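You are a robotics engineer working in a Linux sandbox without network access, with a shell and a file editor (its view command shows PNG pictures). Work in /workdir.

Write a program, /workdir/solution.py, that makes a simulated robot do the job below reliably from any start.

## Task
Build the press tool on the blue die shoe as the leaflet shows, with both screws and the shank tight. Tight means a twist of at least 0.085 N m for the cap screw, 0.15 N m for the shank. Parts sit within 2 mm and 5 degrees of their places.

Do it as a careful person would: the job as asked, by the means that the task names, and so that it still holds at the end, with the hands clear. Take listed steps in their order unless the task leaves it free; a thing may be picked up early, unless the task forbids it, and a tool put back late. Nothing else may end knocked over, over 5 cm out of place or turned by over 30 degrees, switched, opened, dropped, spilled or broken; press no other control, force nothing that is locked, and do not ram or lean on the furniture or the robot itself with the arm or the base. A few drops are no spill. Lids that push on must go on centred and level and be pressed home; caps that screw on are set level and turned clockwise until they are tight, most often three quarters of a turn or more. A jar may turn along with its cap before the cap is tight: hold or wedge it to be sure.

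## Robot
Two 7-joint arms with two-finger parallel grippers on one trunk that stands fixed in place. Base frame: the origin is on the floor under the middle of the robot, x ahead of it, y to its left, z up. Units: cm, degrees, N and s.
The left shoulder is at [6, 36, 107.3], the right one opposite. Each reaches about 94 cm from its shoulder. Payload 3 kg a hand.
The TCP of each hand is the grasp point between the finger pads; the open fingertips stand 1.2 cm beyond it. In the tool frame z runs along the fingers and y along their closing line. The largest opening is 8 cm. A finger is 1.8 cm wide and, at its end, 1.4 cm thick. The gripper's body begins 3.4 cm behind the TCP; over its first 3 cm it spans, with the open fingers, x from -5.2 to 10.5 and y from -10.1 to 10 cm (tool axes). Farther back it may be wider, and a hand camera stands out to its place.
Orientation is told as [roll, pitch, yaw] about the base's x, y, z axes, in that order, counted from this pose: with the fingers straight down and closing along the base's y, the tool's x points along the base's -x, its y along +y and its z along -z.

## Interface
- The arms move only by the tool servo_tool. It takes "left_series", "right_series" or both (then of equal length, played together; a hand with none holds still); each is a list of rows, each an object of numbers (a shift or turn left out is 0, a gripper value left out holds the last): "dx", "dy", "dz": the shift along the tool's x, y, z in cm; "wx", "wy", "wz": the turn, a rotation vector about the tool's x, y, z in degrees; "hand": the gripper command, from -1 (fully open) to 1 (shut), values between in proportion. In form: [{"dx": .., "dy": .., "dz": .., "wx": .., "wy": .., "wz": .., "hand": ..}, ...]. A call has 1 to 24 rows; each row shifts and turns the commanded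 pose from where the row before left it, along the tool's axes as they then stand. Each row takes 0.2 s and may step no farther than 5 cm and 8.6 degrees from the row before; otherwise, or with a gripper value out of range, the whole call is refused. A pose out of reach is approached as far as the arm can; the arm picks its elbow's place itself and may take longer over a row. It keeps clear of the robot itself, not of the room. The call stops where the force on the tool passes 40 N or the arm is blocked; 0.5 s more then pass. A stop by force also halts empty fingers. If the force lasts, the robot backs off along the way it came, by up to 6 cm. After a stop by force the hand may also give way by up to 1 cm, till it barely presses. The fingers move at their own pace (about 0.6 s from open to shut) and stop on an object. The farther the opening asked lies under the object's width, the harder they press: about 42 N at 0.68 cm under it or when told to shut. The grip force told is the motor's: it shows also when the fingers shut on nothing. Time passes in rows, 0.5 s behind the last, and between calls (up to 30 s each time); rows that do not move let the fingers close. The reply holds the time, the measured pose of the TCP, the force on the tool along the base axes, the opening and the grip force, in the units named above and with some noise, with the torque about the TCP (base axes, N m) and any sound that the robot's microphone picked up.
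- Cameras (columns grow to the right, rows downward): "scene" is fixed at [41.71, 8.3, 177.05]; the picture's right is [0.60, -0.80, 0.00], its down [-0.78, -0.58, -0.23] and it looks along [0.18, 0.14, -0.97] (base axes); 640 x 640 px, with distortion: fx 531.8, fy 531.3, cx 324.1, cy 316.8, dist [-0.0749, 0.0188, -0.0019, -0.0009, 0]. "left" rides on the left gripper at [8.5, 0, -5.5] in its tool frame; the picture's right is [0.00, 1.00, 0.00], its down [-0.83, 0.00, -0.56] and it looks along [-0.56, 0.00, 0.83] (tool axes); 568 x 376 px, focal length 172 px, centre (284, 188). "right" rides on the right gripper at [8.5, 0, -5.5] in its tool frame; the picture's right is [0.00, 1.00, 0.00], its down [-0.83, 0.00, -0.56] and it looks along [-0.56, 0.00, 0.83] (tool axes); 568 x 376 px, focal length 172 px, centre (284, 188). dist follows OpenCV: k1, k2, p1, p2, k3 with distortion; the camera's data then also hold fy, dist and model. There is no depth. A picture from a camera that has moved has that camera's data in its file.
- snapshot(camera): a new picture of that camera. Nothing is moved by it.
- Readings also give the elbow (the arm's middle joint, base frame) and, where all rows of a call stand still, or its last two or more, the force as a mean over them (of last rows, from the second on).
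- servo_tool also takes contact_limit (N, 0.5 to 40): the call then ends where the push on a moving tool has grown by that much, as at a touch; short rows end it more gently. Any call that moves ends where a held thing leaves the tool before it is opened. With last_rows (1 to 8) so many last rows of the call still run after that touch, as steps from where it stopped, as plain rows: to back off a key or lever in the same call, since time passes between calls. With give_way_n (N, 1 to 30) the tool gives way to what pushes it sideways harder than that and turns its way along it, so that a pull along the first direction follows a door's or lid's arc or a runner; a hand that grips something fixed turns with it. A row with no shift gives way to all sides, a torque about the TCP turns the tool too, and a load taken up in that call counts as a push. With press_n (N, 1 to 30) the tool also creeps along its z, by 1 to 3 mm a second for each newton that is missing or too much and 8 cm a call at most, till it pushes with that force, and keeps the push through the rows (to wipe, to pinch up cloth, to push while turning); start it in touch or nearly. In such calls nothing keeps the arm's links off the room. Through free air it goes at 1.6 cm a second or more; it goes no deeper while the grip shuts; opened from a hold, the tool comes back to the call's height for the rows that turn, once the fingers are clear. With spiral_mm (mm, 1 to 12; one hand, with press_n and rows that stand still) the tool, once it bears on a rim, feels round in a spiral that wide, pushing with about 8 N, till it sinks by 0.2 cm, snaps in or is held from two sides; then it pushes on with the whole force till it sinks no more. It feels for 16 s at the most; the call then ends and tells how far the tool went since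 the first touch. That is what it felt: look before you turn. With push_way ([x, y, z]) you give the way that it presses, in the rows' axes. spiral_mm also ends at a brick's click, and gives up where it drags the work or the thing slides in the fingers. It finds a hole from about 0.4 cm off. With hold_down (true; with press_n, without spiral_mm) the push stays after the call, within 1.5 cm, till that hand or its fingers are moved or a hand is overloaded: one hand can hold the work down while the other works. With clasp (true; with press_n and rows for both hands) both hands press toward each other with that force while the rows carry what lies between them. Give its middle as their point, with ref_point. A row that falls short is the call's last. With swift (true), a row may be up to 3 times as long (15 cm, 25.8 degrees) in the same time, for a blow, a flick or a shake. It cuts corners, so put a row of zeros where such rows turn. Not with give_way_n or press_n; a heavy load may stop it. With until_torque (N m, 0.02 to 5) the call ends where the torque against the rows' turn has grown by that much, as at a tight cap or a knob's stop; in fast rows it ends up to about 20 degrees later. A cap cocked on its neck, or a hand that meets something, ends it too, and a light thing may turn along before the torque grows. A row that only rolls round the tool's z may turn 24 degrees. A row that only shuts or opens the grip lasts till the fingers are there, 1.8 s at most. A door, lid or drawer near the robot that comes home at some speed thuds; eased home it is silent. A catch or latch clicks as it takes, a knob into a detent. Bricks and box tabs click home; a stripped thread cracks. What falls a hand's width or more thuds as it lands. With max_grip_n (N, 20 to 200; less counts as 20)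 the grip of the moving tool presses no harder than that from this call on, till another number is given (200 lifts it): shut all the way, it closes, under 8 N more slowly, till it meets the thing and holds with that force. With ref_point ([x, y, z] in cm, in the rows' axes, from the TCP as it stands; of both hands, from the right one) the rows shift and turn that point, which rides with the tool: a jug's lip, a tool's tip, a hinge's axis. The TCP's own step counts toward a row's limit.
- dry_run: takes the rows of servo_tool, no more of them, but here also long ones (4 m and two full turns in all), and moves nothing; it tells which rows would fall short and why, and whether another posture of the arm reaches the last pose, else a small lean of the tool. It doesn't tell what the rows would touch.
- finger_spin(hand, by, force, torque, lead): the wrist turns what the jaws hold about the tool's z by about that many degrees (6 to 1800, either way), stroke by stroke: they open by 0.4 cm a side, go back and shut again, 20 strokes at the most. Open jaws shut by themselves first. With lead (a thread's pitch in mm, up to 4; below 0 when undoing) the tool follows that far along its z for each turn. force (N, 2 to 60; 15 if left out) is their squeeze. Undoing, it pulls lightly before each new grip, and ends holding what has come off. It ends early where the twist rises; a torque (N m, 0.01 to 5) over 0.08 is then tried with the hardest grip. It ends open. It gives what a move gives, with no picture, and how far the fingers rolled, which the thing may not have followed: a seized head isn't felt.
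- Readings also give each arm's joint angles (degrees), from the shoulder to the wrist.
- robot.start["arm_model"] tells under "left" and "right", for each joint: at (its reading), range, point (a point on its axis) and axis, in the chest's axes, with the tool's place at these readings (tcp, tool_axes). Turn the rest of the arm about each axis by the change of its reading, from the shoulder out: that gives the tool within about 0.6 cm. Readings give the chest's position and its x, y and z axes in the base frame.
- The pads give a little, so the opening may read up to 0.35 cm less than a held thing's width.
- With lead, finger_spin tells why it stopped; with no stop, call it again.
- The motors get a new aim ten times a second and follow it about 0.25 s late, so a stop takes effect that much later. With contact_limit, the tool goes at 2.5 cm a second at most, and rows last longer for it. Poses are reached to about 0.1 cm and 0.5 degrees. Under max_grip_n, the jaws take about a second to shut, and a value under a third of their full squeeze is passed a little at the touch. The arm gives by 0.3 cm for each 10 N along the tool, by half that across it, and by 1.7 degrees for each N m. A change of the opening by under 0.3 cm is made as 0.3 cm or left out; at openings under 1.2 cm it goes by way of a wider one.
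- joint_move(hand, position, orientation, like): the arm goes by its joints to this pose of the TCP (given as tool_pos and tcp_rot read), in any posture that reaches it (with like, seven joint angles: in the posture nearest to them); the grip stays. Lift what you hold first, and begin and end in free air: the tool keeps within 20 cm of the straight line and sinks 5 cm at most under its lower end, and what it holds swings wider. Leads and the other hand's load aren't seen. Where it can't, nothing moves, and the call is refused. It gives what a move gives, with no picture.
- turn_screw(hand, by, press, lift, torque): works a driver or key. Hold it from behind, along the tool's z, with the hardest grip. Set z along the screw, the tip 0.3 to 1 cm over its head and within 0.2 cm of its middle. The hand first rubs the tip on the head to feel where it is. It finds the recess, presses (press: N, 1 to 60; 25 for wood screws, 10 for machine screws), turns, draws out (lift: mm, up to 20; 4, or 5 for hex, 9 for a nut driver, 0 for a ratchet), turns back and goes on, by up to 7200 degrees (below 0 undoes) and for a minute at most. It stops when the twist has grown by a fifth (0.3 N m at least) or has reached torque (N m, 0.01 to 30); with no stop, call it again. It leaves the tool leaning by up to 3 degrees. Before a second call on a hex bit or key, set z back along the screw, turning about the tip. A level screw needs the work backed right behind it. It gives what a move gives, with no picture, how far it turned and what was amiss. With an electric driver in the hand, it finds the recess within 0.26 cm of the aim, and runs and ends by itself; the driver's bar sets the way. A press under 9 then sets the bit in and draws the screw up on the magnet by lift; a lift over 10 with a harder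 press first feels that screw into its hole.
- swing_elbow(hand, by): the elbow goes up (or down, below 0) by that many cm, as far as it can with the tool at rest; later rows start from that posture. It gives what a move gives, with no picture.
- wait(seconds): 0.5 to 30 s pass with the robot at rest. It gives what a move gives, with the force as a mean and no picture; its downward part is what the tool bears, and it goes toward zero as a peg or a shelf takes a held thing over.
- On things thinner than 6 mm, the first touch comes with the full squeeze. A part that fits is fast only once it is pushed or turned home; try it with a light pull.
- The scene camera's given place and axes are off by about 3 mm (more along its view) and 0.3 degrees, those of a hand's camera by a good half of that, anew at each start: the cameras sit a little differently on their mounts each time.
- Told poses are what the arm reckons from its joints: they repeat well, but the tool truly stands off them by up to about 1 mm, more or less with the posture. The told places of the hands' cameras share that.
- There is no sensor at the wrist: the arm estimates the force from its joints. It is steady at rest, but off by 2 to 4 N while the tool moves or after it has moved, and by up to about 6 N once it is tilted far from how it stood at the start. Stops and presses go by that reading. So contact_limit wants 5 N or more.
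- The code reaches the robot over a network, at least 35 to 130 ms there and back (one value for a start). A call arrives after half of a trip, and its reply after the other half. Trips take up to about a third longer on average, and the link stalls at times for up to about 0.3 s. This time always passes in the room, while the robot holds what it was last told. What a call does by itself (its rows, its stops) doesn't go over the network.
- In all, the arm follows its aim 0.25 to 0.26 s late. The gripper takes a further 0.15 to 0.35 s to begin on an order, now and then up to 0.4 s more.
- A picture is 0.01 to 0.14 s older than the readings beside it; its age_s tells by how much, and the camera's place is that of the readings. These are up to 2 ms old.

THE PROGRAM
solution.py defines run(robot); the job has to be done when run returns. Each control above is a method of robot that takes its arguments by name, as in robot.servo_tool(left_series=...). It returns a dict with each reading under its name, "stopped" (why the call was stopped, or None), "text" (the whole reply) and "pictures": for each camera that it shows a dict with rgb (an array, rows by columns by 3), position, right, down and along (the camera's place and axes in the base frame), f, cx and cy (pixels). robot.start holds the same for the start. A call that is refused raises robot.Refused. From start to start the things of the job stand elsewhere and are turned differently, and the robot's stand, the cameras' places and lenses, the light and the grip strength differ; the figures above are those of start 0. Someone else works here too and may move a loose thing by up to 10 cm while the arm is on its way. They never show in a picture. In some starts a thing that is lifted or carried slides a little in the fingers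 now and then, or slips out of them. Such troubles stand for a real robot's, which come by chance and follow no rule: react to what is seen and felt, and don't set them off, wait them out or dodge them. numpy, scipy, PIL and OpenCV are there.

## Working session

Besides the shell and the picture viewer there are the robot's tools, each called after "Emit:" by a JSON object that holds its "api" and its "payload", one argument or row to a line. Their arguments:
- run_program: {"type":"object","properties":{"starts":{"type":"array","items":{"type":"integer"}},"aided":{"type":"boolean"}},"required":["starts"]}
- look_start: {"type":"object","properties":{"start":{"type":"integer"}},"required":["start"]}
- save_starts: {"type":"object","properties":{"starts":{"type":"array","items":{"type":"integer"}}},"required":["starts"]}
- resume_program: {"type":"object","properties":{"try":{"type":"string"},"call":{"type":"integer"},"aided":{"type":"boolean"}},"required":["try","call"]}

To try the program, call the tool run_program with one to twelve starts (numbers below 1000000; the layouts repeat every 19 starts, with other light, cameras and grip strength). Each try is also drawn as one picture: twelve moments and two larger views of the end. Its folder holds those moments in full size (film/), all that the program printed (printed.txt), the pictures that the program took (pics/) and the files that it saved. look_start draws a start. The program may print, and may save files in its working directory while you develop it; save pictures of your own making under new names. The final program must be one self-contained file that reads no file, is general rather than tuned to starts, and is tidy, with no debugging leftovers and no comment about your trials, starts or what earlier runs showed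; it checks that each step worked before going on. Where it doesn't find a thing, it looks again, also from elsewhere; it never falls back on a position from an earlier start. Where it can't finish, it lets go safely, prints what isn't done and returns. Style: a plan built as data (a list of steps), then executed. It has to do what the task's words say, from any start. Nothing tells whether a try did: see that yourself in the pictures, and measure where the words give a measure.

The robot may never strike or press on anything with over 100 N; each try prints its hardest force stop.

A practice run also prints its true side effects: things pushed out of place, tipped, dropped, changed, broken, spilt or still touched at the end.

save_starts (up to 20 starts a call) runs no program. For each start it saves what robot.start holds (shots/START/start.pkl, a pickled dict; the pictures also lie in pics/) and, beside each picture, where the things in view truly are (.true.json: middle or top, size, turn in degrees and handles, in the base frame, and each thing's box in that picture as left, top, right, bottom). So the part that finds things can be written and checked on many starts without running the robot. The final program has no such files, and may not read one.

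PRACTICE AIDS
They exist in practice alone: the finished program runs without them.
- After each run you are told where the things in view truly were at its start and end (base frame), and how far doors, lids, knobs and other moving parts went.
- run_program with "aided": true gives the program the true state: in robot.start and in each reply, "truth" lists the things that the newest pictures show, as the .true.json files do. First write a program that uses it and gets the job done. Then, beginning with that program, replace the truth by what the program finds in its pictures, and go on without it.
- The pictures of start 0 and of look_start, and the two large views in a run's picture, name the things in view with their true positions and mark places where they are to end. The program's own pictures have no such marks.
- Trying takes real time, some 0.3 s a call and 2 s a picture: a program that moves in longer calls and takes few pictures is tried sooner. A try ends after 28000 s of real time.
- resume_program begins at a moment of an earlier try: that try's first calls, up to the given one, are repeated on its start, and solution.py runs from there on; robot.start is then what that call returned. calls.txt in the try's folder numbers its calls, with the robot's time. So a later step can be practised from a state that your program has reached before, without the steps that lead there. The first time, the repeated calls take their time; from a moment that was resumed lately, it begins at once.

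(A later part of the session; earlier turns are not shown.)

```bash
cd /workdir && cat src/g_handling.py
```

```text
# ---------------------------------------------------------------------- keeping track of the parts

# Height of each part's foot over the shoe's foot, once it is put in.
LEVEL = {SHOE: 0.0, PILLAR: 0.5, BUSH: 1.5, STRIPPER: 3.7, SPRING: 4.5, PUNCH_PLATE: 7.5, PUNCH: 4.0,
         BRIDGE: 8.7, SCREW: 8.65, SHANK: 10.05}
NEARBY, ASTRAY = 3.0, 16.0    # how far a part may have gone that has tipped over, or fallen


@dataclass(frozen=True)
class Seat:
    """A part's place in the press tool."""
    kind: Kind
    x: float               # along the shoe
    guide: Kind            # the part that shows where it goes in
    entry: float           # how far over its place it begins to go in
    lifts: tuple = (0,)    # how far over its place it may be let go, to slide home by itself; best first

    def on(self, kind):
        """Its pose in the frame of the shoe, or of a plate under it."""
        return upright(self.x, 0, LEVEL[self.kind] - LEVEL[kind])

    def __str__(self):
        return f"the {'' if not self.x else 'left ' if self.x < 0 else 'right '}{self.kind.name}"


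class Finder(Planner):
    """Tells exactly where parts are, and looks for those that have gone."""

    def __init__(self, robot):
        super().__init__(robot)
        self.surveyed = False

    def find_all(self):
        wanted = {PILLAR: 2, BUSH: 2, SPRING: 2, STRIPPER: 1, PUNCH_PLATE: 1, BRIDGE: 1, DRIVER: 1}
        self.surveyed = True
        for aside in (0, 6, -6):
            self.survey(aside)
            if self.shoe and all(len(self.loose(kind) + self.built(kind)) == n for kind, n in wanted.items()):
                return
        if not self.shoe:
            raise Trouble("the die shoe is not to be seen")

    def calibrate(self):
        for hand in self.hands[::-1]:
            self.make_room(hand)
            views = []
            for yaw, height, opening in ((0, 14.5, WIDEST), (-100 * hand.sign, 12, 4.5), (0, 10, 1.5)):
                self.travel(hand, hand.within_reach(Pose(self.shoe.pose.out(height * UP), tool_axes(yaw)), 2), opening)
                views.append(hand.look())
            self.shift(self.shoe, hand.calibrate(views, self.shoe.pose))

    def sight(self, views, thing, spread):
        """A thing's pose as the views show it, or None if it is not there."""
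        kind, others = thing.kind, self.others(thing)
        swing = int(2 + 3 * spread) if kind.box or thing.pose.tilt > 15 else 0
        start = search(views[-1], kind, thing.pose, spread, range(-swing, swing + 1), others, Pose(thing.middle))
        pose, support = refine(views, kind, thing.pose, (spread, spread, 0, 0, 0, swing), start, others)
        return pose if support > 0.4 else None

    def sight_leaning(self, views, thing, socket, depth, spread):
        """The pose of a rod that may lean in its hole, or None; socket is its pose when upright."""
        others, pivot = self.others(thing), Pose(socket.out(depth / 2 * UP))
        shift = search(views[-1], thing.kind, socket, spread, others=others).pos - socket.pos
        lean = turn(np.degrees(np.cross(UP, shift)) / (0.75 * thing.kind.height - depth / 2))
        start = Pose(pivot.pos, lean) @ pivot.inverse() @ socket
        pose, support = refine(views, thing.kind, socket, (0.02, 0.02, 0.03, 2, 2, 0), start, others, pivot)
        return pose if support > 0.4 else None

    def sight_loose(self, views, thing, spread):
        """Brings a loose thing's pose up to date, with that of what it stands in."""
        if thing.holder:
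            self.sight_loose(views, thing.holder, spread)
        if thing.holder and thing.kind is DRIVER:
            pose = self.sight_leaning(views, thing, thing.holder.pose @ DRIVER_IN_STAND, 3.5, 0.6)
        else:
            pose = self.sight(views, thing, 0.12 if thing.holder else spread)
        if not pose:
            thing.doubt = NEARBY
            raise Trouble(f"the {thing.kind.name} is no longer where it was")
        self.shift(thing, pose)

    def sight_built(self, views, kind):
        """The pose of the shoe, or of a plate on it, as this hand sees it from here."""
        pose = self.sight(views, self.built(kind)[0], 0.45)
        if not pose:
            raise Trouble(f"the {kind.name} is not to be made out")
        return pose

    def sight_seat(self, views, seat):
        """The poses at which a part goes into its seat and comes to rest there."""
        if seat.guide is not PILLAR:
            return [self.sight_built(views, seat.guide) @ seat.on(seat.guide)] * 2
        shoe = self.sight_built(views, SHOE)
        tops = []
        for pillar in self.built(PILLAR):
            x = PILLAR_X * np.sign(shoe.into(pillar.pose.pos)[0])
            if seat.x in (0, x):
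                socket = shoe @ upright(x, 0, LEVEL[PILLAR])
                pose = self.sight_leaning(views, pillar, socket, 1.9, 0.15) or socket
                tops.append((x, 0.7 * socket.into(pose.out(PILLAR.height * UP))[:2]))
        swing = sum(np.degrees(shift[1] / (2 * x)) for x, shift in tops)
        place = shoe @ seat.on(SHOE)
        return place @ upright(*np.mean([shift for _, shift in tops], 0), 0, swing), place

    def sight_seated(self, view, thing, seat):
        """The pose in which the view shows a part in its seat, at whatever height, or None."""
        kind, others, guide = thing.kind, self.others(thing), SHOE if seat.guide is PILLAR else seat.guide
        place = self.sight_built([view], guide) @ seat.on(guide)
        if kind is PILLAR:
            return self.sight_leaning([view], thing, place, 1.9, 0.15)
        shifts = np.array(list(product((-0.08, 0, 0.08), (-0.08, 0, 0.08), np.arange(-0.8, 1.0, 0.1))))
        start = place.shifted(shifts[edge_score(view, *seen_outline(view, kind, place, others), shifts).argmax()])
        slack = (0.04, 0.1, 0.5, 0, 0, 2) if kind.box else (0.03, 0.03, 0.5, 0, 0, 0)
        pose, support = refine([view], kind, place, slack, start, others, place)
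        return pose if support > 0.4 else None

    def places_to_look(self, thing, others, guesses):
        """Where a part that has gone may be, from ever wider looks around where it was last."""
        near = np.r_[thing.middle[:2], TABLE + 1]
        if thing.doubt <= NEARBY:
            yield thing.middle
        for spread, height in ((ASTRAY, 14), (34, 26)):
            views, spots = self.look_around(self.hand_for(near + 9 * UP), near, height), []
            for _, pose in locate(views, thing.kind, near, spread, others, guesses):
                spot = Thing(thing.kind, pose).middle
                if len(spots) < 3 and all(np.linalg.norm(spot - other) > NEARBY for other in spots):
                    spots.append(spot)
                    yield spot

    def relocate(self, thing, guesses=()):
        """Finds a part however it stands or lies."""
        kind, sockets = thing.kind, self.sockets(thing)
        others, guesses = [other for other in self.things if other is not thing], [*guesses, *sockets]
        for spot in self.places_to_look(thing, others, guesses):
            views = self.look_around(self.hand_for(spot + 6 * UP), spot, 6)
            score, pose = locate(views, kind, spot, NEARBY, others, guesses)[0]
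            if score > 0.75:
                break
        else:
            thing.handled = self.surveyed = False
            raise Trouble(f"the {kind.name} is nowhere to be seen")
        if kind.box:
            turned = thing.pose.yaw - pose.yaw
            pose = pose @ upright(0, 0, 0, turned - wrap(turned, 90 if kind is STAND else 180))
        self.shift(thing, pose)
        thing.holder, thing.doubt, thing.handled = None, 0, True
        for socket in sockets:
            if any(np.linalg.norm(way_up.pos - socket.pos) < 0.6 for way_up in thing.ways_up):
                thing.pose, thing.holder = socket, self.holder_for(kind)


# ---------------------------------------------------------------------------------- handling parts

HOPS = [np.zeros(3)] + [0.16 * heading(a) for a in (0, 180, 60, 240, 120, 300)] + [
    0.32 * heading(a) for a in range(0, 360, 45)]


def between_pads(kind, held):
    """A part's pose in the tool frame once the pads have centred it."""
    if kind.box:
        righting = np.cross(held.axes[:, 1] * np.sign(held.axes[1, 1]), [0, 1, 0])
    else:
        righting = np.cross(held.axes[:, 2], unit(held.axes[:, 2] * [1, 0, 1]))
    return Pose(held.pos * [1, 0, 1], turn(np.degrees(righting)) @ held.axes)


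class Fitter(Finder):
    """Takes parts and puts them into their places."""

    def __init__(self, robot):
        super().__init__(robot)
        self.stance = None    # the hand and the tool pose that it is making for

    def take(self, grasp):
        """Looks at a thing twice on the way down, grips it and lifts it."""
        hand, thing, kind, tool = grasp.hand, grasp.thing, grasp.thing.kind, grasp.tools[0]
        thing.pose = min(thing.ways_up, key=lambda pose: (pose.inverse() @ tool @ grasp.hold.inverse()).tilt)
        hold, clear = thing.pose.inverse() @ tool, thing.top - tool.pos[2] + 2.2
        self.make_room(hand)
        self.stance = hand, tool
        self.travel(hand, tool.shifted((clear + 5.5) * UP), kind.width + TAKING_GAP)
        self.sight_loose([hand.look()], thing, 0.5 if thing.handled else 1.0)
        hand.move((thing.pose @ hold).shifted(clear * UP))
        self.sight_loose([hand.look()], thing, 0.25)
        tool, axis = thing.pose @ hold, thing.pose.axes[:, 2] if thing.holder else UP
        thing.handled, thing.doubt = True, NEARBY
        touched = hand.feel(tool.shifted((clear - 0.3) * axis), tool, limit=8, step=0.5)
        if touched and hand.pose.pos[2] > tool.pos[2] + 0.3:
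            hand.back_off(clear * UP)
            raise Trouble(f"the fingers met something over the {kind.name}")
        hand.fingers(0)
        grasp.hold = between_pads(kind, hand.pose.inverse() @ thing.pose).inverse()
        self.load, thing.holder = grasp, None
        self.check_grip()
        self.stance = None
        if hand.feel(hand.aim.shifted((4.0 if kind is DRIVER else 2.5) * axis), limit=18, step=0.5):
            self.check_grip()
            self.let_go()
            raise Trouble(f"the {kind.name} does not come free")

    def check_grip(self):
        """Makes sure that the load is still in the fingers."""
        hand, thing = self.load.hand, self.load.thing
        thing.pose = hand.pose @ self.load.hold.inverse()
        if abs(hand.opening + 0.1 - thing.kind.width) > 0.3:
            self.let_go()
            thing.doubt = NEARBY if thing.pose.pos[2] < TABLE + 4 else ASTRAY
            raise Trouble(f"the {thing.kind.name} is not in the fingers")

    def check_load(self, views):
        """Sees whether the load has slid in the fingers, and leaves it out of the views; gives the exact hold."""
        self.check_grip()
        hand, thing, kind = self.load.hand, self.load.thing, self.load.thing.kind
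        self.load.hold = find_slide(views, kind, self.load.hold.inverse()).inverse()
        thing.pose = hand.pose @ self.load.hold.inverse()
        slack = (0.1, 0.04, 0.1, 0.5, 1, 0.5) if kind.box else (0.02, 0.03, 0.05, 0.2, 0.2, 0)
        level = upright(*hand.pose.pos, hand.yaw_of(hand.pose))
        pose, support = refine(views[-1:], kind, thing.pose, slack, None, self.others(thing), level)
        hold = pose.inverse() @ hand.pose if support > 0.5 and kind is not DRIVER else self.load.hold
        for view in views:
            view.cover(view.tool.out(hold.into(skin(kind))))
        return hold

    def tool_for(self, goal, stance, hold):
        """The tool pose nearest to stance that holds the load at goal."""
        now = stance @ hold.inverse()
        change = turn(np.degrees(np.cross(now.axes[:, 2], goal.axes[:, 2])))
        if self.load.thing.kind.box:
            change = turn([0, 0, wrap(goal.yaw - now.yaw, 180)]) @ change
        return Pose(goal.pos, change @ now.axes) @ hold

    def bring(self, stance, entry, aim):
        """Carries the load to just over where it goes in; gives the tool's poses for those that aim(views) tells."""
        hand, kind = self.load.hand, self.load.thing.kind
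        aside = stance.axes[:, 1] * np.sign(stance.into(hand.shoulder)[1]) * (4.5 if kind.box else 0)
        self.stance = hand, stance
        self.travel(hand, stance.shifted((9.0 if kind is BUSH else entry + 4.5) * UP + aside))
        views = [hand.look()]
        hand.move(stance.shifted((entry + 2.3) * UP), step=1.5)
        views.append(hand.look())
        hold = self.check_load(views)
        tools = [self.tool_for(goal, stance, hold) for goal in aim(views[:1] if kind.box else views)]
        over = tools[0].shifted((entry + 0.8) * UP)
        hand.move(Pose(np.r_[over.pos[:2], hand.aim.pos[2]], over.axes), over, step=1.5, point=hold.inverse().pos)
        return tools

    def lower(self, first, last, entry, end=-0.45):
        """Lowers the load by feel from over the tool pose first to end over last, hopping about where it meets a rim."""
        def tool(height):
            return (first if height > entry - 0.61 else last).shifted(offset + height * UP)

        hand, kind = self.load.hand, self.load.thing.kind
        centre, hops, least, short = np.zeros(3), list(HOPS), np.inf, entry
        while hops:
            offset = centre + hops.pop(0)
            if least < np.inf:
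                hand.follow([hand.aim.shifted(0.25 * UP), tool(short + 0.25)])
            hand.feel(tool(max(short - 0.6, 0)), last.shifted(offset + end * UP))
            self.check_grip()
            short = hand.pose.pos[2] - last.pos[2]
            if short < max(end, 0) + 0.3:
                return
            if short < least - 0.25:
                centre, least, hops = offset, short, HOPS[:1 if not entry else 7 if short < entry - 0.7 else None]
        if entry and short >= entry - 0.7:
            hand.back_off(2 * UP)
            raise Trouble(f"the {kind.name} does not go in")

    def let_go(self):
        hand = self.load.hand
        self.load = None
        hand.fingers(hand.opening + 0.1 + LEAVING_GAP)
        hand.back_off(3.5 * UP)

    def fetch(self, things, places):
        """Has one of the things in the hand, ready for the first of the places that allows it.

        Gives that place and the tool's pose there, or None.
        """
        for place in places:
            if self.load:
                cost, stance = self.best_stance(self.load.hand, self.load.thing, place, self.load.hold, LEAVING_GAP)
                if np.isfinite(cost):
                    return place, stance
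            elif grasp := self.plan_grasp(things, [place]):
                self.take(grasp)
                return place, grasp.tools[-1]
        return None

    def to_hand(self, kind):
        """The parts of a kind from which the next is to be chosen."""
        if not self.loose(kind):
            self.things.append(Thing(kind, self.shoe.pose, doubt=ASTRAY))
            raise Trouble(f"no {kind.name} has been found")
        return [thing for thing in self.loose(kind) if thing.handled] or self.loose(kind)

    def put_down(self, place, stance):
        """Sets the load into its hole in the block or the stand, or on the bench."""
        def aim(views):
            if holder:
                self.sight_loose(views, holder, 0.6)
            return [holder.pose @ inside if holder else place] * 2

        hand, thing = self.load.hand, self.load.thing
        holder = self.holder_for(thing.kind) if place.pos[2] > TABLE + 0.1 and place.tilt < 5 else None
        inside, depth = (holder.pose.inverse() @ place, holder.top - place.pos[2]) if holder else (None, 0)
        self.lower(*self.bring(stance, depth, aim), depth)
        self.let_go()
        self.stance = None
        thing.pose, thing.holder = holder.pose @ inside if holder else place, holder
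        thing.doubt = 0 if place.tilt < 5 else NEARBY
        if holder:
            self.sight_loose([hand.look()], thing, 0.3)

    def set_aside(self, thing):
        """Moves a thing to where it can be taken with a new grip."""
        found = self.fetch([thing], chain([] if thing.holder else self.sockets(thing), self.resting_places(thing)))
        if not found:
            raise Trouble(f"the {thing.kind.name} cannot be brought from where it is")
        self.put_down(*found)

    def gather(self, kind):
        """Brings the parts that stand far out to where a hand takes them with ease."""
        if self.load:
            self.set_aside(self.load.thing)
        for thing in self.loose(kind):
            grasp = self.cheapest_grasp([thing], [])
            if grasp and grasp.tools[0].tilt < 170:
                self.set_aside(thing)

    def fit(self, seat):
        """Puts a part into its seat and sees that it sits there."""
        kind, place = seat.kind, self.shoe.pose @ seat.on(SHOE)
        for _ in range(4):
            things = self.to_hand(kind)
            if found := self.fetch(things, [place.shifted(lift * UP) for lift in seat.lifts]):
                break
            self.set_aside(self.load.thing if self.load else things[0])
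            self.recover()
        else:
            raise Trouble(f"no grip is found for the {kind.name}")
        hand, thing, lift = self.load.hand, self.load.thing, found[0].pos - place.pos
        first, last = self.bring(found[1].shifted(-lift), seat.entry, lambda views: self.sight_seat(views, seat))
        self.lower(first, last, seat.entry, lift[2] if lift[2] > 0.5 else -0.45)
        if kind.box:
            hand.settle(last)
        self.let_go()
        self.stance = None
        aside = last.axes[:, 1] * np.sign(last.into(hand.shoulder)[1]) * (3 if kind is BUSH else 0)
        hand.move(hand.aim.shifted(4.5 * UP), hand.aim.shifted(4.5 * UP + aside))
        pose = self.sight_seated(hand.look(), thing, seat)
        if not pose or abs(pose.pos[2] - place.pos[2]) > 0.3:
            self.relocate(thing, [place])
            if np.linalg.norm(thing.middle - Thing(kind, place).middle) > 0.35:
                raise Trouble(f"the {kind.name} is not in its place")
        thing.pose, thing.built, thing.doubt = place, True, 0

    def recover(self):
        """After a trouble, makes sure what the hand holds and where each thing is."""
        stance, self.stance = self.stance, None
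        if self.load:
            self.load.hand.fingers(0)
            try:
                self.check_grip()
            except Trouble:
                stance = None
        if stance:
            self.failed.append(stance)
        while gone := [thing for thing in self.things if thing.doubt and thing is not (self.load and self.load.thing)]:
            if gone[0].handled or self.surveyed or self.load:
                self.relocate(gone[0])
            else:
                self.find_all()
```

```bash
cd /workdir && cat src/h_screws.py src/i_plan.py dev/wrap.py dev/show.py dev/lg.sh dev/ed.py dev/t_guide.py
```

```text
# -------------------------------------------------------------------------------------- screwing

STROKE = 280.0
PITCH = {SCREW: 0.1, SHANK: 0.15}
TIGHT = {SCREW: 0.22, SHANK: 0.18}    # N m, with room for the noise of the readings
SOCKET_DEPTH = 0.4


def mean_pose(poses):
    return upright(*np.mean([pose.pos for pose in poses], 0), bearing(sum(pose.axes[:, 0] for pose in poses)))


class Builder(Fitter):
    """Adds what turns: the screws, the shank and the hex driver."""

    def at_seat(self, seat):
        place = self.shoe.pose @ seat.on(SHOE)
        return min(self.built(seat.kind), key=lambda thing: np.linalg.norm(thing.pose.pos - place.pos))

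    def square(self, guide):
        """Nudges the bridge, with all that is screwed to it, till it sits truly over the guide."""
        seat, ends = Seat(BRIDGE, 0, guide, 0), [(-PILLAR_X, 0, 0), (PILLAR_X, 0, 0)]
        top = self.built(BRIDGE)[0].pose.out(BRIDGE.height * UP)
        hand, tool = self.hand_for(top), None
        for tolerance in (0.08, 0.08, 0.11, 0.15):
            views = self.look_around(hand, top, 5, (-90, 90))
            bridge = mean_pose([self.sight_built([view], BRIDGE) for view in views])
            goal = mean_pose([self.sight_seat([view], seat)[0] for view in views])
            if np.linalg.norm(bridge.out(ends) - goal.out(ends), axis=1).max() < tolerance:
                return
            tool = tool or min((bridge @ Pose((BRIDGE.height + 0.4) * UP, tool_axes(yaw)) for yaw in (0, 180)),
                               key=lambda grip: abs(hand.yaw_of(grip) - hand.easy_yaw(top)))
            self.travel(hand, tool.shifted(3 * UP), BRIDGE.width + TAKING_GAP)
            hand.feel(tool, limit=8, step=0.5)
            hand.fingers(0)
            tool = goal @ bridge.inverse() @ Pose(np.r_[hand.pose.pos[:2], tool.pos[2]], hand.pose.axes)
            hand.settle(tool)
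            hand.fingers(BRIDGE.width + TAKING_GAP)
            hand.back_off(3 * UP)
        raise Trouble(f"the bridge does not sit truly over the {guide.name}")

    def straddle(self, seat):
        """Sets open fingers round the head of a screw or the shank, ready for a stroke; gives the hand."""
        kind, bridge = seat.kind, self.built(BRIDGE)[0]
        grip = [seat.x, 0, BRIDGE.height + (1.5 if kind is SCREW else 2.2)]
        hand = self.hand_for(bridge.pose.out(grip))
        axes = tool_axes(hand.easy_yaw(bridge.pose.out(grip)) + STROKE / 2)
        self.travel(hand, Pose(bridge.pose.out(grip) + 4 * UP, axes), kind.width + 1.0)
        start = Pose(self.sight_built([hand.look()], BRIDGE).out(grip), axes)
        touched = hand.feel(start.shifted(3.5 * UP), start, limit=8, step=0.5)
        if touched and hand.pose.pos[2] > start.pos[2] + 0.3:
            hand.back_off(2 * UP)
            raise Trouble(f"the fingers met something over {seat}")
        return hand

    def run_down(self, seat):
        """Turns a screw or the shank down onto the bridge with the fingers."""
        kind, thing, hand = seat.kind, self.at_seat(seat), self.straddle(seat)
        home = self.built(BRIDGE)[0].pose @ upright(seat.x, 0, BRIDGE.height - kind.drums[-1][0])
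        for _ in range(int((thing.pose.pos - home.pos)[2] / PITCH[kind] * 360 / STROKE) + 1):
            hand.follow([hand.aim] + hand.roll(hand.aim.shifted(-0.15 * UP), STROKE), 0)
            hand.follow([hand.aim] + hand.roll(hand.aim.shifted(0.15 * UP), -STROKE), kind.width + 1.0)
        hand.back_off(4 * UP)
        pose = self.sight_seated(hand.look(), thing, seat)
        if not pose or pose.pos[2] > home.pos[2] + 0.25:
            if kind is SCREW:
                self.square(PUNCH_PLATE)
            raise Trouble(f"{seat} has not gone down")
        thing.pose = home

    def tighten_by_hand(self, seat):
        hand = self.straddle(seat)
        idle = hand.idle_torque(hand.aim.pos)
        hand.fingers(0)
        hand.follow(hand.roll(hand.aim, STROKE - 20 * NOTCH, 12))
        tight = hand.wind(hand.aim.pos, 20, idle + TIGHT[seat.kind], 8)
        hand.fingers(seat.kind.width + 1.0)
        hand.back_off(4 * UP)
        if not tight:
            raise Trouble(f"{seat} is not tight yet")

    def swing_range(self, pose):
        """The tool poses, clockwise, through which the load can be turned at that pose without a break."""
        hand, thing = self.load.hand, self.load.thing
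        points, runs = self.obstacles([thing]), [[]]
        tools = [pose @ upright(0, 0, 0, yaw) @ self.load.hold for yaw in range(0, 360, NOTCH)]
        for tool in sorted(tools, key=hand.yaw_of, reverse=True):
            if np.isfinite(self.stance_cost(hand, tool, thing.kind.width, points)):
                runs[-1].append(tool)
            else:
                runs.append([])
        longest = max(runs, key=len)
        return longest[max(len(longest) - 30, 0) // 2:][:30]

    def tighten(self, seat):
        """Sets the hex driver into a screw's head and turns it till the screw is tight."""
        def socket(screw):
            return screw.pose.shifted((SCREW.height - SOCKET_DEPTH) * UP)

        def aim(views):
            thing.pose = self.sight_built(views, BRIDGE) @ upright(seat.x, 0, BRIDGE.height - SCREW.drums[-1][0])
            thing.pose = self.sight(views, thing, 0.06) or thing.pose
            return [socket(thing)]

        thing = self.at_seat(seat)
        if not self.load or len(self.swing_range(socket(thing))) < 16:
            self.return_driver()
            grasp = self.plan_grasp(self.to_hand(DRIVER), [socket(screw) for screw in self.built(SCREW)])
            if not grasp:
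                raise Trouble("no grip is found for the hex driver")
            self.take(grasp)
        hand = self.load.hand
        for hop in HOPS[:1] + HOPS[:7]:
            tools = self.swing_range(socket(thing)) or self.load.tools[-1:]
            tool = self.bring(tools[0], SOCKET_DEPTH, aim)[0].shifted(0.75 * hop)
            self.stance, pivot = None, thing.pose.pos + 0.75 * hop
            idle = hand.idle_torque(pivot)
            hand.feel(tool.shifted(0.7 * UP), tool.shifted(-0.3 * UP), limit=15, step=0.2)
            tight = hand.wind(pivot, len(tools) - 1, idle + TIGHT[SCREW], 4)
            for _ in range(3 * tight):
                hand.twist(pivot, -NOTCH)
            hand.back_off(2 * UP)
            self.check_grip()
            if tight:
                return
        self.return_driver()
        raise Trouble(f"the hex driver has not tightened {seat}")

    def return_driver(self):
        """Gets the hex driver into its stand, turned as it was if it can be."""
        for _ in range(4):
            driver = self.to_hand(DRIVER)[0]
            if driver.holder:
                return
            stances = [(socket, socket @ self.load.hold) for socket in self.sockets(driver) if self.load]
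            if stances and self.stance_cost(self.load.hand, stances[0][1], DRIVER.width, self.obstacles([driver])) < 20:
                self.put_down(*stances[0])
            else:
                self.set_aside(driver)
            self.recover()
        raise Trouble("the hex driver is not in its stand")

    def clear_hands(self):
        if self.load:
            self.set_aside(self.load.thing)
        for hand in self.hands:
            self.make_room(hand)


# -------------------------------------------------------------------------------------- the plan

def both(kind, x, *details):
    return [Seat(kind, side * x, *details) for side in (-1, 1)]


STACK = [*both(PILLAR, PILLAR_X, SHOE, 1.9), *both(BUSH, PUNCH_X, SHOE, 0.9), Seat(STRIPPER, 0, PILLAR, 5.8),
         *both(SPRING, PILLAR_X, PILLAR, 5.0, (0, 1.0)), Seat(PUNCH_PLATE, 0, PILLAR, 2.0),
         *both(PUNCH, PUNCH_X, PUNCH_PLATE, 4.7, (0.3, 1.3)), Seat(BRIDGE, 0, PUNCH_PLATE, 0.9)]
SCREWS = both(SCREW, SCREW_X, BRIDGE, 1.85, (0, 0.7))
TOP = Seat(SHANK, 0, BRIDGE, 0.45)

PLAN = [
    ("find the parts", Builder.find_all),
    ("measure the cameras", Builder.calibrate),
    *[(f"fetch each far {kind.name}", Builder.gather, kind) for kind in (BUSH, SPRING)],
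    *[(f"put in {seat}", Builder.fit, seat) for seat in STACK + SCREWS],
    ("line up the bridge", Builder.square, PUNCH_PLATE),
    *[(f"run down {seat}", Builder.run_down, seat) for seat in SCREWS],
    *[(f"tighten {seat}", Builder.tighten, seat) for seat in SCREWS],
    ("put the hex driver back", Builder.return_driver),
    (f"put in {TOP}", Builder.fit, TOP),
    (f"run down {TOP}", Builder.run_down, TOP),
    (f"tighten {TOP}", Builder.tighten_by_hand, TOP),
    ("square up the tool", Builder.square, SHOE),
    ("take the hands away", Builder.clear_hands),
]
ATTEMPTS = 7


def attempt(builder, name, action, *details):
    """Carries out a step, again after each trouble; tells whether it is done."""
    builder.surveyed = False
    for _ in range(ATTEMPTS):
        try:
            builder.recover()
            action(builder, *details)
            return True
        except (Trouble, builder.robot.Refused) as trouble:
            print(f"{name}: {trouble}")
    return False


def run(robot):
    builder = Builder(robot)
    for number, step in enumerate(PLAN):
        if not attempt(builder, *step):
            with suppress(Trouble, robot.Refused):
                builder.clear_hands()
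            print("Not done:", "; ".join(name for name, *_ in PLAN[number:-1] or PLAN[-1:]))
            return
    print("The press tool is built.")

# ===== development wrapper =====
import pickle as _pk, traceback as _tb, sys as _sys, builtins as _bi
np.set_printoptions(precision=2, suppress=True, linewidth=200)
_LOG = []; _FITS = []; _STEPS = []; _STATE = {'n': 0, 't': 0, 'truth': [], 'views': {}, 'b': None}
def log(*a): _LOG.append('%d t%.0f ' % (_STATE['n'], _STATE['t']) + ' '.join(str(x) for x in a))
def print(*a): log('PRINT', *a); _bi.print(_STATE['n'], *a)
def ps(p): return '%s yaw %.1f tilt %s' % (p.pos, p.yaw, np.round(np.degrees(p.axes[:2, 2]), 1))
def step(b, name):
    _STATE['b'] = b; log('STEP', name)
    _STEPS.append(dict(name=name, n=_STATE['n'], things=[(t.kind.name, t.pose.pos, t.pose.axes, t.built) for t in b.things], leaflets=[(p.pos, p.axes) for p in b.leaflets], mounts=[h.mount for h in b.hands]))
_attempt = attempt
def attempt(b, name, *a):
    step(b, name); return _attempt(b, name, *a)
def _truth(kind, near, truth=None):
    t = [t for t in (truth or _STATE['truth']) if t['name'].endswith(kind.name)]
    return min(t, key=lambda t: np.linalg.norm(near - t['centre'])) if t else None
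def _err(kind, p, truth=None):
    mid = p.out([0, 0, kind.height / 2]); t = _truth(kind, mid, truth)
    return 'TRUE err %s y%s t%s' % (mid - t['centre'], t['yaw'], t['tilt']) if t else ''
class _Spy:
    def __init__(s, r): s._r = r; s.start = r.start; s.Refused = r.Refused
    def __getattr__(s, name):
        def f(**k):
            _STATE['n'] += 1
            o = getattr(s._r, name)(**k)
            _STATE['t'] = o.get('time_s', _STATE['t'])
            if name == 'snapshot':
                _STATE['truth'] = o.get('truth', [])
                for p in o['pictures'].values(): p['n'] = _STATE['n']
            elif name == 'wait': pass
            elif name == 'dry_run': log('dry', o['text'][:150].replace('\n', ' '))
            elif 'time_s' in o:
                h = k.get('hand') or ('left' if 'left_series' in k else 'right')
                extra = [l.split(';')[0].replace('the force on the tool changed by as much as was asked', 'touch') for l in o['text'].split('\n') if l.split(':')[0] not in s.start and 'joints allow' not in l and 'stops so far' not in l and 'mean force' not in l]
                who = '<'.join([fr.name for fr in _tb.extract_stack()[-5:-1][::-1] if fr.name not in ('follow', 'f', 'run', '<module>')][:2])
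                log('   ', who, h[0], *['%s=%s' % (a[:7], b) for a, b in k.items() if 'series' not in a and a not in ('hand', 'push_way')], o[h + '_tool_pos'], o[h + '_tcp_rot'], 'F', o[h + '_contact_force'], 'Tz', o[h + '_ft_torque'][2], 'w', o[h + '_grip_width'], o[h + '_finger_force'], 'ey %.0f' % o[h + '_elbow'][1], '!!' if extra else '', *extra)
            return o
        return f
_vi = View.__init__
def _vinit(s, picture, *a, **k):
    _vi(s, picture, *a, **k); s.n = picture.get('n', 0); s.truth = _STATE['truth']; _keep(s)
View.__init__ = _vinit
def _keep(v):
    _STATE['views'][v.n] = dict(png=cv2.imencode('.png', v.rgb.astype(np.uint8))[1], free=cv2.imencode('.png', v.free)[1], cam=(v.camera.pos, v.camera.axes), told=(v.told.pos, v.told.axes),
        tool=getattr(v, 'tool', None) and (v.tool.pos, v.tool.axes), focal=v.focal, centre=v.centre, dist=v.dist, opening=getattr(v, 'opening', None), truth=v.truth)
_refine = refine
def refine(views, kind, pose, slack, *a, **k):
    p, s = _refine(views, kind, pose, slack, *a, **k)
    who = _sys._getframe(1).f_code.co_name; k = {**dict(zip(('start', 'others', 'frame'), a)), **k}
    if who not in ('find_boxes', 'locate', '<listcomp>', 'support'):
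        who = who + '<' + _sys._getframe(2).f_code.co_name
        _FITS.append(dict(n=[v.n for v in views], kind=kind.name, who=who, prior=(pose.pos, pose.axes), pose=(p.pos, p.axes), s=s, slack=slack, others=[(t.kind.name, t.pose.pos, t.pose.axes) for t in k.get('others', ())]))
        log('fit', who, kind.name, [v.n for v in views], ps(p), 'moved', p.pos - pose.pos, 'sup %.2f' % s, _err(kind, p, views[-1].truth))
    return p, s
_locate = locate
def locate(views, kind, near, spread, others, guesses=()):
    F = _locate(views, kind, near, spread, others, guesses); T = [t for v in views for t in v.truth]
    _LOCS.append(dict(n=[v.n for v in views], kind=kind.name, near=near, spread=spread, others=[(t.kind.name, t.pose.pos, t.pose.axes, t.built) for t in others], guesses=[(g.pos, g.axes) for g in guesses]))
    for v in views: _keep(v); _FITS.append(dict(n=[v.n], kind=kind.name, who='locate', pose=(F[0][1].pos, F[0][1].axes), s=F[0][0]))
    log('LOCATE', kind.name, [v.n for v in views], 'spread', spread, 'score %.2f' % F[0][0], F[0][1].out([0, 0, kind.height / 2]), 'tilt %.0f' % F[0][1].tilt, _err(kind, F[0][1], T))
    return F
_slide = find_slide
def find_slide(views, kind, held):
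    p = _slide(views, kind, held); _SLIDES.append(dict(n=[v.n for v in views], kind=kind.name, held=(held.pos, held.axes)))
    log('SLID' if p is not held else 'held', kind.name, p.pos - held.pos, turn_of(p.axes @ held.axes.T), _err(kind, views[-1].tool @ p, views[-1].truth))
    return p
_LOCS = []; _SLIDES = []
_take = Fitter.take
def _take2(s, g):
    log('PLAN', g.thing.kind.name, g.hand.side, 'cost %.1f' % g.cost, *['%s yaw %.0f lean %.0f' % (t.pos, g.hand.yaw_of(t), np.degrees(np.arcsin(-t.axes[2, 0]))) for t in g.tools]); return _take(s, g)
Fitter.take = _take2
def _verdict(robot):
    b = _STATE['b']; T = [t for c in ('scene', 'left', 'right') for t in robot.snapshot(camera=c).get('truth', [])]
    if not T or not b.shoe: return
    shoe = upright(*np.round(b.shoe.pose.pos), -90); out = []
    for seat in STACK + SCREWS + [TOP]:
        mid = Thing(seat.kind, shoe @ seat.on(SHOE)).middle - {SCREW: 0.65, SHANK: 0.45}.get(seat.kind, 0) * UP; t = _truth(seat.kind, mid, T)
        out.append('%s%s' % (seat.kind.name.split()[-1][:2], '?' if not t else '%.1f' % np.linalg.norm(mid - t['centre']) + ('/%d' % t['tilt'] if t['tilt'] > 1 else '') + ('y%d' % wrap(t['yaw'] + 90, 180) if seat.kind.box else '')))
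    print('END', *out)
def _wrapped(body):
    def run(robot):
        spy = _Spy(robot)
        try: body(spy); _verdict(spy)
        except Exception: log(_tb.format_exc()); print(_tb.format_exc()[-400:])
        open('log.txt', 'w').write('\n'.join(_LOG) + '\n')
        _pk.dump(dict(fits=_FITS, views=_STATE['views'], steps=_STEPS, locs=_LOCS, slides=_SLIDES), open('log.pkl', 'wb'))
    return run
_run = run
run = _wrapped(_run)
# show.py run out cols scale crop(l,t,r,b or -) [raw] n n n ...   : logged views with fits drawn
import sys, pickle, cv2, numpy as np
sys.path.insert(0,'/workdir/dev'); import sol
from sol import *
KINDS={k.name:k for k in vars(sol).values() if isinstance(k,Kind)}
def load(run): return pickle.load(open(f'/workdir/runs/{run}/log.pkl','rb'))
def things(L): return [Thing(KINDS[e[0]],Pose(e[1],e[2]),*e[3:]) for e in L]
def view(d,n):
    e=d['views'][n]; rgb=cv2.imdecode(e['png'],1); ax=e['told'][1]
    v=View(dict(rgb=rgb,position=e['told'][0],right=ax[:,0],down=ax[:,1],along=ax[:,2],f=e['focal'][0],fy=e['focal'][1],cx=e['centre'][0]+.5,cy=e['centre'][1]+.5,dist=e['dist']))
    v.camera=Pose(*e['cam']); v.free=cv2.imdecode(e['free'],0); v.tool=e['tool'] and Pose(*e['tool']); v.opening=e['opening']; v.truth=e['truth']; v.n=n
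    return v
if __name__=='__main__':
    run,out,cols,sc,crop=sys.argv[1:6]; ns=sys.argv[6:]; raw=ns[0]=='raw'; ns=ns[raw:]; cols=int(cols); sc=float(sc)
    D={}; ims=[]
    for n in ns:
        r,n=(n.split(':') if ':' in n else (run,n)); n=int(n); d=D.setdefault(r,None) or load(r); D[r]=d
        v=view(d,n); l,t,rr,b=(0,0,v.rgb.shape[1],v.rgb.shape[0]) if crop=='-' else map(int,crop.split(','))
        im=cv2.resize(v.rgb[t:b,l:rr].astype(np.uint8),None,fx=sc,fy=sc,interpolation=cv2.INTER_CUBIC)
        for f in d['fits']:
            if n==f['n'][-1] and not raw and f['kind'] in KINDS:
                p,_=seen_outline(v,KINDS[f['kind']],Pose(*f['pose']),things(f.get('others',[])))
                if len(p):
                  for q,s in zip(v.project(p),v.shows(p)):
                    cv2.circle(im,tuple(np.round(((q+.5-[l,t])*sc-.5)*16).astype(int).tolist()),16,(255,0,255) if s else (0,200,255),-1,cv2.LINE_AA,4)
        cv2.putText(im,f'{r[-8:]} {n}',(3,14),0,.5,(255,255,0)); ims.append(im)
    h=max(i.shape[0] for i in ims); w=max(i.shape[1] for i in ims); M=np.zeros((h*((len(ims)+cols-1)//cols),w*cols,3),np.uint8)
    for j,im in enumerate(ims): M[j//cols*h:j//cols*h+im.shape[0],j%cols*w:j%cols*w+im.shape[1]]=im
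    cv2.imwrite(out,M[...,::-1])
#!/bin/bash
# lg.sh run from to [grep pattern] : log lines by my call number
awk -v a=$2 -v b=$3 '$1>=a&&$1<=b' /workdir/runs/$1/log.txt | grep -E "${4:-.}" | sed -E 's/ tilt \[-?0\. +-?0\.\]//; s/, /,/g; s/ +/ /g; s/ ey -?[0-9]+//; s/ t[0-9]+ / /; s/stopped in row ([0-9]+) \([a-z ]+\)/r\1/' | cut -c1-${W:-230}
def sub(p,*pairs):
    p='/workdir/'+p; s=open(p).read()
    for a,b in zip(pairs[::2],pairs[1::2]):
        assert s.count(a)==1,(p,a,s.count(a))
        s=s.replace(a,b)
    open(p,'w').write(s)
def cut(p,a,b,new):
    p='/workdir/'+p; s=open(p).read(); i=s.index(a); j=s.index(b,i) if b else len(s)
    open(p,'w').write(s[:i]+new+s[j:])
import os; os.environ['OMP_NUM_THREADS']=os.environ['OPENBLAS_NUM_THREADS']='1'
import sys,glob,dataclasses; sys.path.insert(0,'/workdir/dev')
from show import *
from multiprocessing import Pool
np.set_printoptions(precision=2, suppress=True, linewidth=200); cv2.setNumThreads(1)
def variants(k):
    yield 'as is',k
    yield 'no rings',dataclasses.replace(k,rings=())
    yield 'big rings',dataclasses.replace(k,rings=tuple(r for r in k.rings if r[1]>.5))
    yield 'wider',dataclasses.replace(k,rings=tuple((x,r+.05) for x,r in k.rings))
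def job(run):
    d=load(run); out=[]; seen=set(); shoe=upright(*np.round(d['steps'][-1]['things'][0][1]),-90)
    for f in d['fits']:
        if f['who']!='sight<sight_built' or f['kind']=='die shoe': continue
        k=KINDS[f['kind']]; others=things(f['others'])
        for n in f['n']:
            v=view(d,n); T=[t for t in v.truth if t['name']==k.name]
            if not T or sum(a==k.name for a,_ in seen)>9: continue
            seen.add((k.name,n)); true=upright(*T[0]['centre'][:2],f['prior'][0][2],-90+wrap(T[0]['yaw']+90,180))
            sh,_=refine([v],SHOE,shoe,(.3,.3,0,0,0,2),None,[o for o in others if o.kind is not SHOE]+[Thing(k,true)])
            along=abs(v.tool.axes[1,0])>.8
            for name,kk in variants(k):
                st=search(v,kk,Pose(*f['prior']),.45,range(-3,4),others)
                p,s=refine([v],kk,Pose(*f['prior']),(.45,.45,0,0,0,3),st,others)
                out.append(((k.name,'along' if along else 'across',name),np.r_[((p.pos-true.pos-sh.pos+shoe.pos)@v.tool.axes)[:2],((p.pos-true.pos)@v.tool.axes)[:2],s]))
    return out
if __name__=='__main__':
    R=sum(Pool(2).map(job,[r.split('/')[-1] for r in sorted(glob.glob('/workdir/runs/'+sys.argv[1]))]),[])
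    for key in sorted({r[0] for r in R}):
        A=np.array([r[1] for r in R if r[0]==key]); print(key,len(A),'mean',A.mean(0),'sd',A.std(0)[:4],'max',np.abs(A[:,:2]).max(0))
```

```bash
cd /workdir && for s in 19 20 22 21 33 24; do echo == $s; grep -E "PRINT|STEP put in the (left|right) (punch|cap)" runs/022_start$s/log.txt | cut -c1-110 | head -12; done
```

```text
== 19
114 t177 PRINT put in the right die bush: the die bush is no longer where it was
141 t219 PRINT put in the right die bush: the die bush is not in the fingers
281 t431 STEP put in the left punch
360 t534 STEP put in the right punch
434 t637 PRINT put in the clamp bridge: the clamp bridge does not go in
477 t688 PRINT put in the clamp bridge: the clamp bridge does not go in
528 t748 PRINT put in the clamp bridge: the clamp bridge does not go in
577 t806 PRINT put in the clamp bridge: the clamp bridge does not go in
618 t855 PRINT put in the clamp bridge: the clamp bridge does not go in
659 t905 PRINT put in the clamp bridge: the clamp bridge does not go in
700 t954 PRINT put in the clamp bridge: the clamp bridge does not go in
714 t980 PRINT Not done: put in the clamp bridge; put in the left cap screw; put in the right cap screw; line 
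== 20
241 t355 STEP put in the left punch
292 t418 PRINT put in the left punch: the punch does not go in
406 t597 PRINT put in the left punch: the punch is nowhere to be seen
426 t630 PRINT put in the left punch: the punch is no longer where it was
513 t780 PRINT put in the left punch: the punch is nowhere to be seen
633 t945 PRINT put in the left punch: the punch is not in its place
633 t945 PRINT put in the left punch: the punch cannot be brought from where it is
633 t945 PRINT put in the left punch: the punch cannot be brought from where it is
636 t960 PRINT Not done: put in the left punch; put in the right punch; put in the clamp bridge; put in the le
639 t960 PRINT END pi0.0 pi0.1 bu? bu? pl0.1y0 sp0.0 sp0.1 pl0.1y-1 pu3.2/87 pu5.6/87 br29.9y6 sc21.4 sc28.4 s
== 22
167 t256 PRINT put in the left die spring: the die spring is no longer where it was
263 t402 STEP put in the left punch
424 t652 PRINT put in the left punch: the punch is nowhere to be seen
450 t689 PRINT put in the left punch: the punch is not in the fingers
537 t844 PRINT put in the left punch: the punch is nowhere to be seen
647 t1000 PRINT put in the left punch: the punch is not in its place
647 t1000 PRINT put in the left punch: the punch cannot be brought from where it is
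647 t1000 PRINT put in the left punch: the punch cannot be brought from where it is
647 t1000 PRINT put in the left punch: the punch cannot be brought from where it is
649 t1013 PRINT Not done: put in the left punch; put in the right punch; put in the clamp bridge; put in the l
652 t1013 PRINT END pi0.1/2 pi0.1/2 bu0.0 bu0.0 pl0.1y0 sp0.2 sp0.2 pl0.3y0 pu4.4/27 pu6.0/27 br23.1y22 sc18.9
== 21
227 t356 PRINT put in the right die spring: the die spring is no longer where it was
296 t451 STEP put in the left punch
321 t492 STEP put in the right punch
370 t567 STEP put in the left cap screw
487 t785 PRINT put in the left cap screw: the cap screw is nowhere to be seen
507 t820 PRINT put in the left cap screw: the cap screw is no longer where it was
592 t968 PRINT put in the left cap screw: the cap screw is nowhere to be seen
666 t1068 PRINT put in the left cap screw: the cap screw does not go in
721 t1133 STEP put in the right cap screw
724 t1137 PRINT put in the right cap screw: the cap screw is no longer where it was
743 t1167 PRINT put in the right cap screw: the cap screw is no longer where it was
827 t1314 PRINT put in the right cap screw: the cap screw is nowhere to be seen
== 33
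285 t450 STEP put in the left punch
310 t490 STEP put in the right punch
365 t570 STEP put in the left cap screw
475 t762 PRINT put in the left cap screw: the cap screw is nowhere to be seen
494 t794 PRINT put in the left cap screw: the cap screw is no longer where it was
579 t946 PRINT put in the left cap screw: the cap screw is nowhere to be seen
644 t1031 PRINT put in the left cap screw: the cap screw does not go in
714 t1131 PRINT put in the left cap screw: the cap screw is not in its place
714 t1131 PRINT put in the left cap screw: the cap screw cannot be brought from where it is
714 t1131 PRINT put in the left cap screw: the cap screw cannot be brought from where it is
716 t1141 PRINT Not done: put in the left cap screw; put in the right cap screw; line up the bridge; run down 
719 t1141 PRINT END pi0.1/2 pi0.1 bu? bu? pl0.1y0 sp0.1 sp0.1 pl0.1y1 pu0.1 pu0.1 br0.1y1 sc0.7 sc7.3 sh21.4
== 24
112 t158 PRINT put in the left die bush: the die bush is no longer where it was
299 t449 PRINT put in the left die spring: the die spring is nowhere to be seen
371 t545 PRINT put in the right die spring: the die spring is no longer where it was
411 t592 PRINT put in the right die spring: no die spring has been found
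468 t688 PRINT put in the right die spring: the die spring is nowhere to be seen
508 t735 PRINT put in the right die spring: no die spring has been found
566 t833 PRINT put in the right die spring: the die spring is nowhere to be seen
606 t880 PRINT put in the right die spring: no die spring has been found
664 t977 PRINT put in the right die spring: the die spring is nowhere to be seen
666 t984 PRINT Not done: put in the right die spring; put in the punch plate; put in the left punch; put in th
669 t984 PRINT END pi0.0 pi0.0 bu0.0 bu0.0 pl0.0y0 sp0.0 sp12.4 pl24.6y-26 pu17.8 pu20.6 br27.9y-26 sc14.3 sc2
```

```bash
cd /workdir && W=220 dev/lg.sh 022_start21 370 425
```

```text
370 fit sight<sight_built punch plate [370] [ 70.91 -13.03 81.5 ] yaw -89.7 moved [-0.04 0.02 0. ] sup 0.79 TRUE err [0.01 0.07 0. ] y-90.0 t0
370 fit sight_seated<fit clamp bridge [370] [ 70.86 -13.07 82.65] yaw -89.7 moved [-0.05 -0.04 -0.05] sup 0.78 TRUE err [-0.04 0.23 -0.05] y-89.0 t0
370 STEP put in the left cap screw
370 PLAN cap screw left cost 1.4 [74.79 12.26 78.6 ] yaw -74 lean -0 [70.95 -9.35 86.05] yaw -90 lean -0
371 move<travel r [70.8,-13.42,105.01] [0.0,0.1,90.7] F [-0.3,-1.2,-1.3] Tz -0.18 w 4.4 0.1 
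372 move<travel r [57.96,-53.03,105.08] [0.0,0.0,-0.1] F [0.1,-0.3,-0.8] Tz -0.14 w 4.4 0.0 
373 move<travel l [74.78,12.25,86.1] [-0.2,0.0,-73.9] F [-0.9,-0.5,0.3] Tz 0.01 w 2.29 0.2 
375 fit sight<sight_loose tool block [375] [72.32 13.03 74. ] yaw -84.0 moved [0.02 0.03 0. ] sup 1.00 TRUE err [ 0.02 -0.07 0. ] y-84.0 t0
375 fit sight<sight_loose cap screw [375] [74.78 12.31 75.2 ] yaw -84.0 moved [-0.03 0.01 0. ] sup 0.84 TRUE err [-0.02 -0.09 0.05] y-84.0 t0
376 move<take l [74.75,12.33,80.57] [-0.2,0.0,-73.9] F [-0.1,-1.1,1.8] Tz 0.1 w 2.29 0.1 
378 fit sight<sight_loose tool block [378] [72.3 13.02 74. ] yaw -84.0 moved [-0.02 -0.01 0. ] sup 1.00 TRUE err [ 0. -0.08 0. ] y-84.0 t0
378 fit sight<sight_loose cap screw [378] [74.78 12.35 75.2 ] yaw -84.0 moved [0.02 0.05 0. ] sup 0.85 TRUE err [-0.02 -0.05 0.05] y-84.0 t0
379 feel<take l contact=8 [74.81,12.33,78.6] [-0.2,0.0,-73.9] F [-0.7,-1.7,1.6] Tz -0.01 w 2.29 0.1 
380 fingers<take l [74.81,12.34,78.59] [-0.2,0.0,-73.9] F [-0.7,-1.8,1.5] Tz -0.02 w 0.85 36.0 
381 feel<take l contact=18 [74.82,12.34,81.08] [-0.2,0.0,-73.9] F [0.8,1.4,-0.7] Tz -0.01 w 0.85 36.1 
382 move<travel l [74.82,12.39,93.09] [-0.2,0.0,-73.8] F [-1.3,0.5,-0.9] Tz -0.02 w 0.85 36.2 
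383 move<travel l [71.01,-9.42,92.39] [0.1,0.0,-89.9] F [-0.5,-3.0,1.2] Tz 0.14 w 0.85 36.1 
386 move<bring l [70.95,-9.36,90.22] [0.1,0.0,-89.9] F [-0.6,-2.7,0.8] Tz 0.07 w 0.85 36.1 
388 fit support<find_slide cap screw [385] [71.03 -9.4 89.1 ] yaw -100.0 tilt [-0.1 0. ] moved [ 0. -0. -0.] sup 0.66 TRUE err [0.02 0. 0.05] y-101.0 t0
388 fit support<find_slide cap screw [388] [70.96 -9.34 86.92] yaw -100.0 tilt [-0.1 0. ] moved [-0. 0. -0.01] sup 0.53 TRUE err [-0.05 0.06 0.07] y-101.0 t0
388 fit support<find_slide cap screw [385] [71.03 -9.4 89. ] yaw -100.0 tilt [-0.1 0. ] moved [ 0. -0.01 0. ] sup 0.69 TRUE err [ 0.02 0. -0.05] y-101.0 t0
388 fit support<find_slide cap screw [388] [70.96 -9.35 86.83] yaw -100.0 tilt [-0.1 0. ] moved [ 0. -0. 0.] sup 0.62 TRUE err [-0.04 0.05 -0.02] y-101.0 t0
388 held cap screw [0. 0. 0.] [0. 0. 0.] TRUE err [-0.05 0.06 -0.02] y-101.0 t0
388 fit check_load<bring cap screw [388] [70.96 -9.35 86.84] yaw -100.0 tilt [-0.1 0. ] moved [ 0. -0. 0.01] sup 0.62 TRUE err [-0.04 0.05 -0.01] y-101.0 t0
388 fit sight<sight_built clamp bridge [385,388] [ 70.83 -13.37 82.7 ] yaw -89.3 moved [-0.12 -0.32 0. ] sup 1.00 TRUE err [-0.07 -0.07 0. ] y-89.0 t0
389 move<bring l [70.77,-9.65,88.66] [0.1,0.0,-89.9] F [0.4,-0.1,0.2] Tz -0.02 w 0.85 35.5 
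390 feel<lower l contact=7.0 [70.83,-9.6,86.02] [0.1,0.0,-89.9] F [-0.5,0.5,0.4] Tz 0.09 w 0.85 35.9 !! r11: touch
391 fingers<let_go l [70.8,-9.67,86.0] [0.1,0.0,-89.9] F [0.8,-0.2,1.1] Tz 0.07 w 1.66 0.0 
392 back_off<let_go l [70.77,-9.66,89.49] [0.1,0.0,-89.9] F [0.0,-1.8,-0.9] Tz -0.14 w 1.66 0.0 
393 move<fit l [70.78,-9.69,93.98] [0.1,0.0,-89.9] F [-0.7,-0.6,-0.5] Tz 0.06 w 1.66 0.0 
395 fit sight<sight_built clamp bridge [395] [ 70.82 -13.46 82.7 ] yaw -89.6 moved [-0.12 -0.41 0. ] sup 1.00 TRUE err [-0.08 -0.06 0. ] y-90.0 t0
395 fit sight_seated<fit cap screw [395] [70.81 -9.76 82.35] yaw -89.6 moved [ 0.01 0. -0.3 ] sup 0.75 TRUE err [-0.09 -0.16 -0.3 ] y-102.0 t0
396 move<travel l [69.91,-9.07,105.0] [0.1,0.0,-89.9] F [-0.1,-1.0,-0.3] Tz -0.08 w 1.66 0.1 
397 move<travel l [52.1,56.06,105.09] [0.1,-0.1,-0.2] F [0.0,-0.2,0.3] Tz -0.08 w 1.66 0.1 
398 move<travel r [70.94,-9.58,90.15] [-0.1,0.1,-37.9] F [0.1,-0.4,-0.8] Tz 0.0 w 7.99 0.0 
401 move<travel r [70.95,-9.54,90.13] [0.0,0.2,77.1] F [-0.8,-1.2,-1.2] Tz -0.01 w 7.99 0.0 
404 move<travel r [70.94,-9.54,90.16] [0.0,0.1,-167.8] F [-0.2,0.0,-0.5] Tz -0.07 w 7.99 0.1 
406 LOCATE cap screw [400,403,406] spread 3.0 score 0.42 [71.26 -6.98 85.43] tilt 126 TRUE err [0.36 2.62 1.23] y-102.0 t0
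407 move<travel r [70.83,-9.53,88.99] [0.0,0.1,-167.9] F [0.6,-1.1,-0.9] Tz -0.07 w 7.99 0.2 
410 move<travel r [70.84,-9.54,88.98] [0.0,-0.1,77.3] F [-0.3,-1.2,-0.4] Tz 0.03 w 7.99 0.0 
413 move<travel r [70.84,-9.57,89.03] [0.0,-0.1,-37.9] F [-0.5,0.2,-1.1] Tz -0.05 w 7.99 0.1 
415 LOCATE cap screw [409,412,415] spread 16.0 score 0.61 [ 53.83 -12.48 80.44] tilt 171 TRUE err [-17.07 -2.88 -3.76] y-102.0 t0
416 move<travel r [70.85,-9.58,89.82] [0.0,-0.1,-37.8] F [0.0,0.6,-0.7] Tz -0.21 w 7.99 0.1 
417 move<travel r [53.81,-12.48,86.45] [-0.1,-0.2,-33.9] F [-0.2,-0.6,-0.4] Tz 0.08 w 7.99 0.0 
420 move<travel r [53.85,-12.45,86.46] [0.1,0.1,81.3] F [-0.2,-0.3,-0.5] Tz -0.08 w 7.99 0.2 
423 move<travel r [53.79,-12.44,86.45] [0.0,0.2,-163.8] F [-0.3,-0.2,-0.9] Tz 0.07 w 7.99 0.0 
425 LOCATE cap screw [419,422,425] spread 3.0 score 0.59 [ 49.81 -14.51 74.42] tilt 85 TRUE err [-21.09 -4.91 -9.78] y-102.0 t0
```

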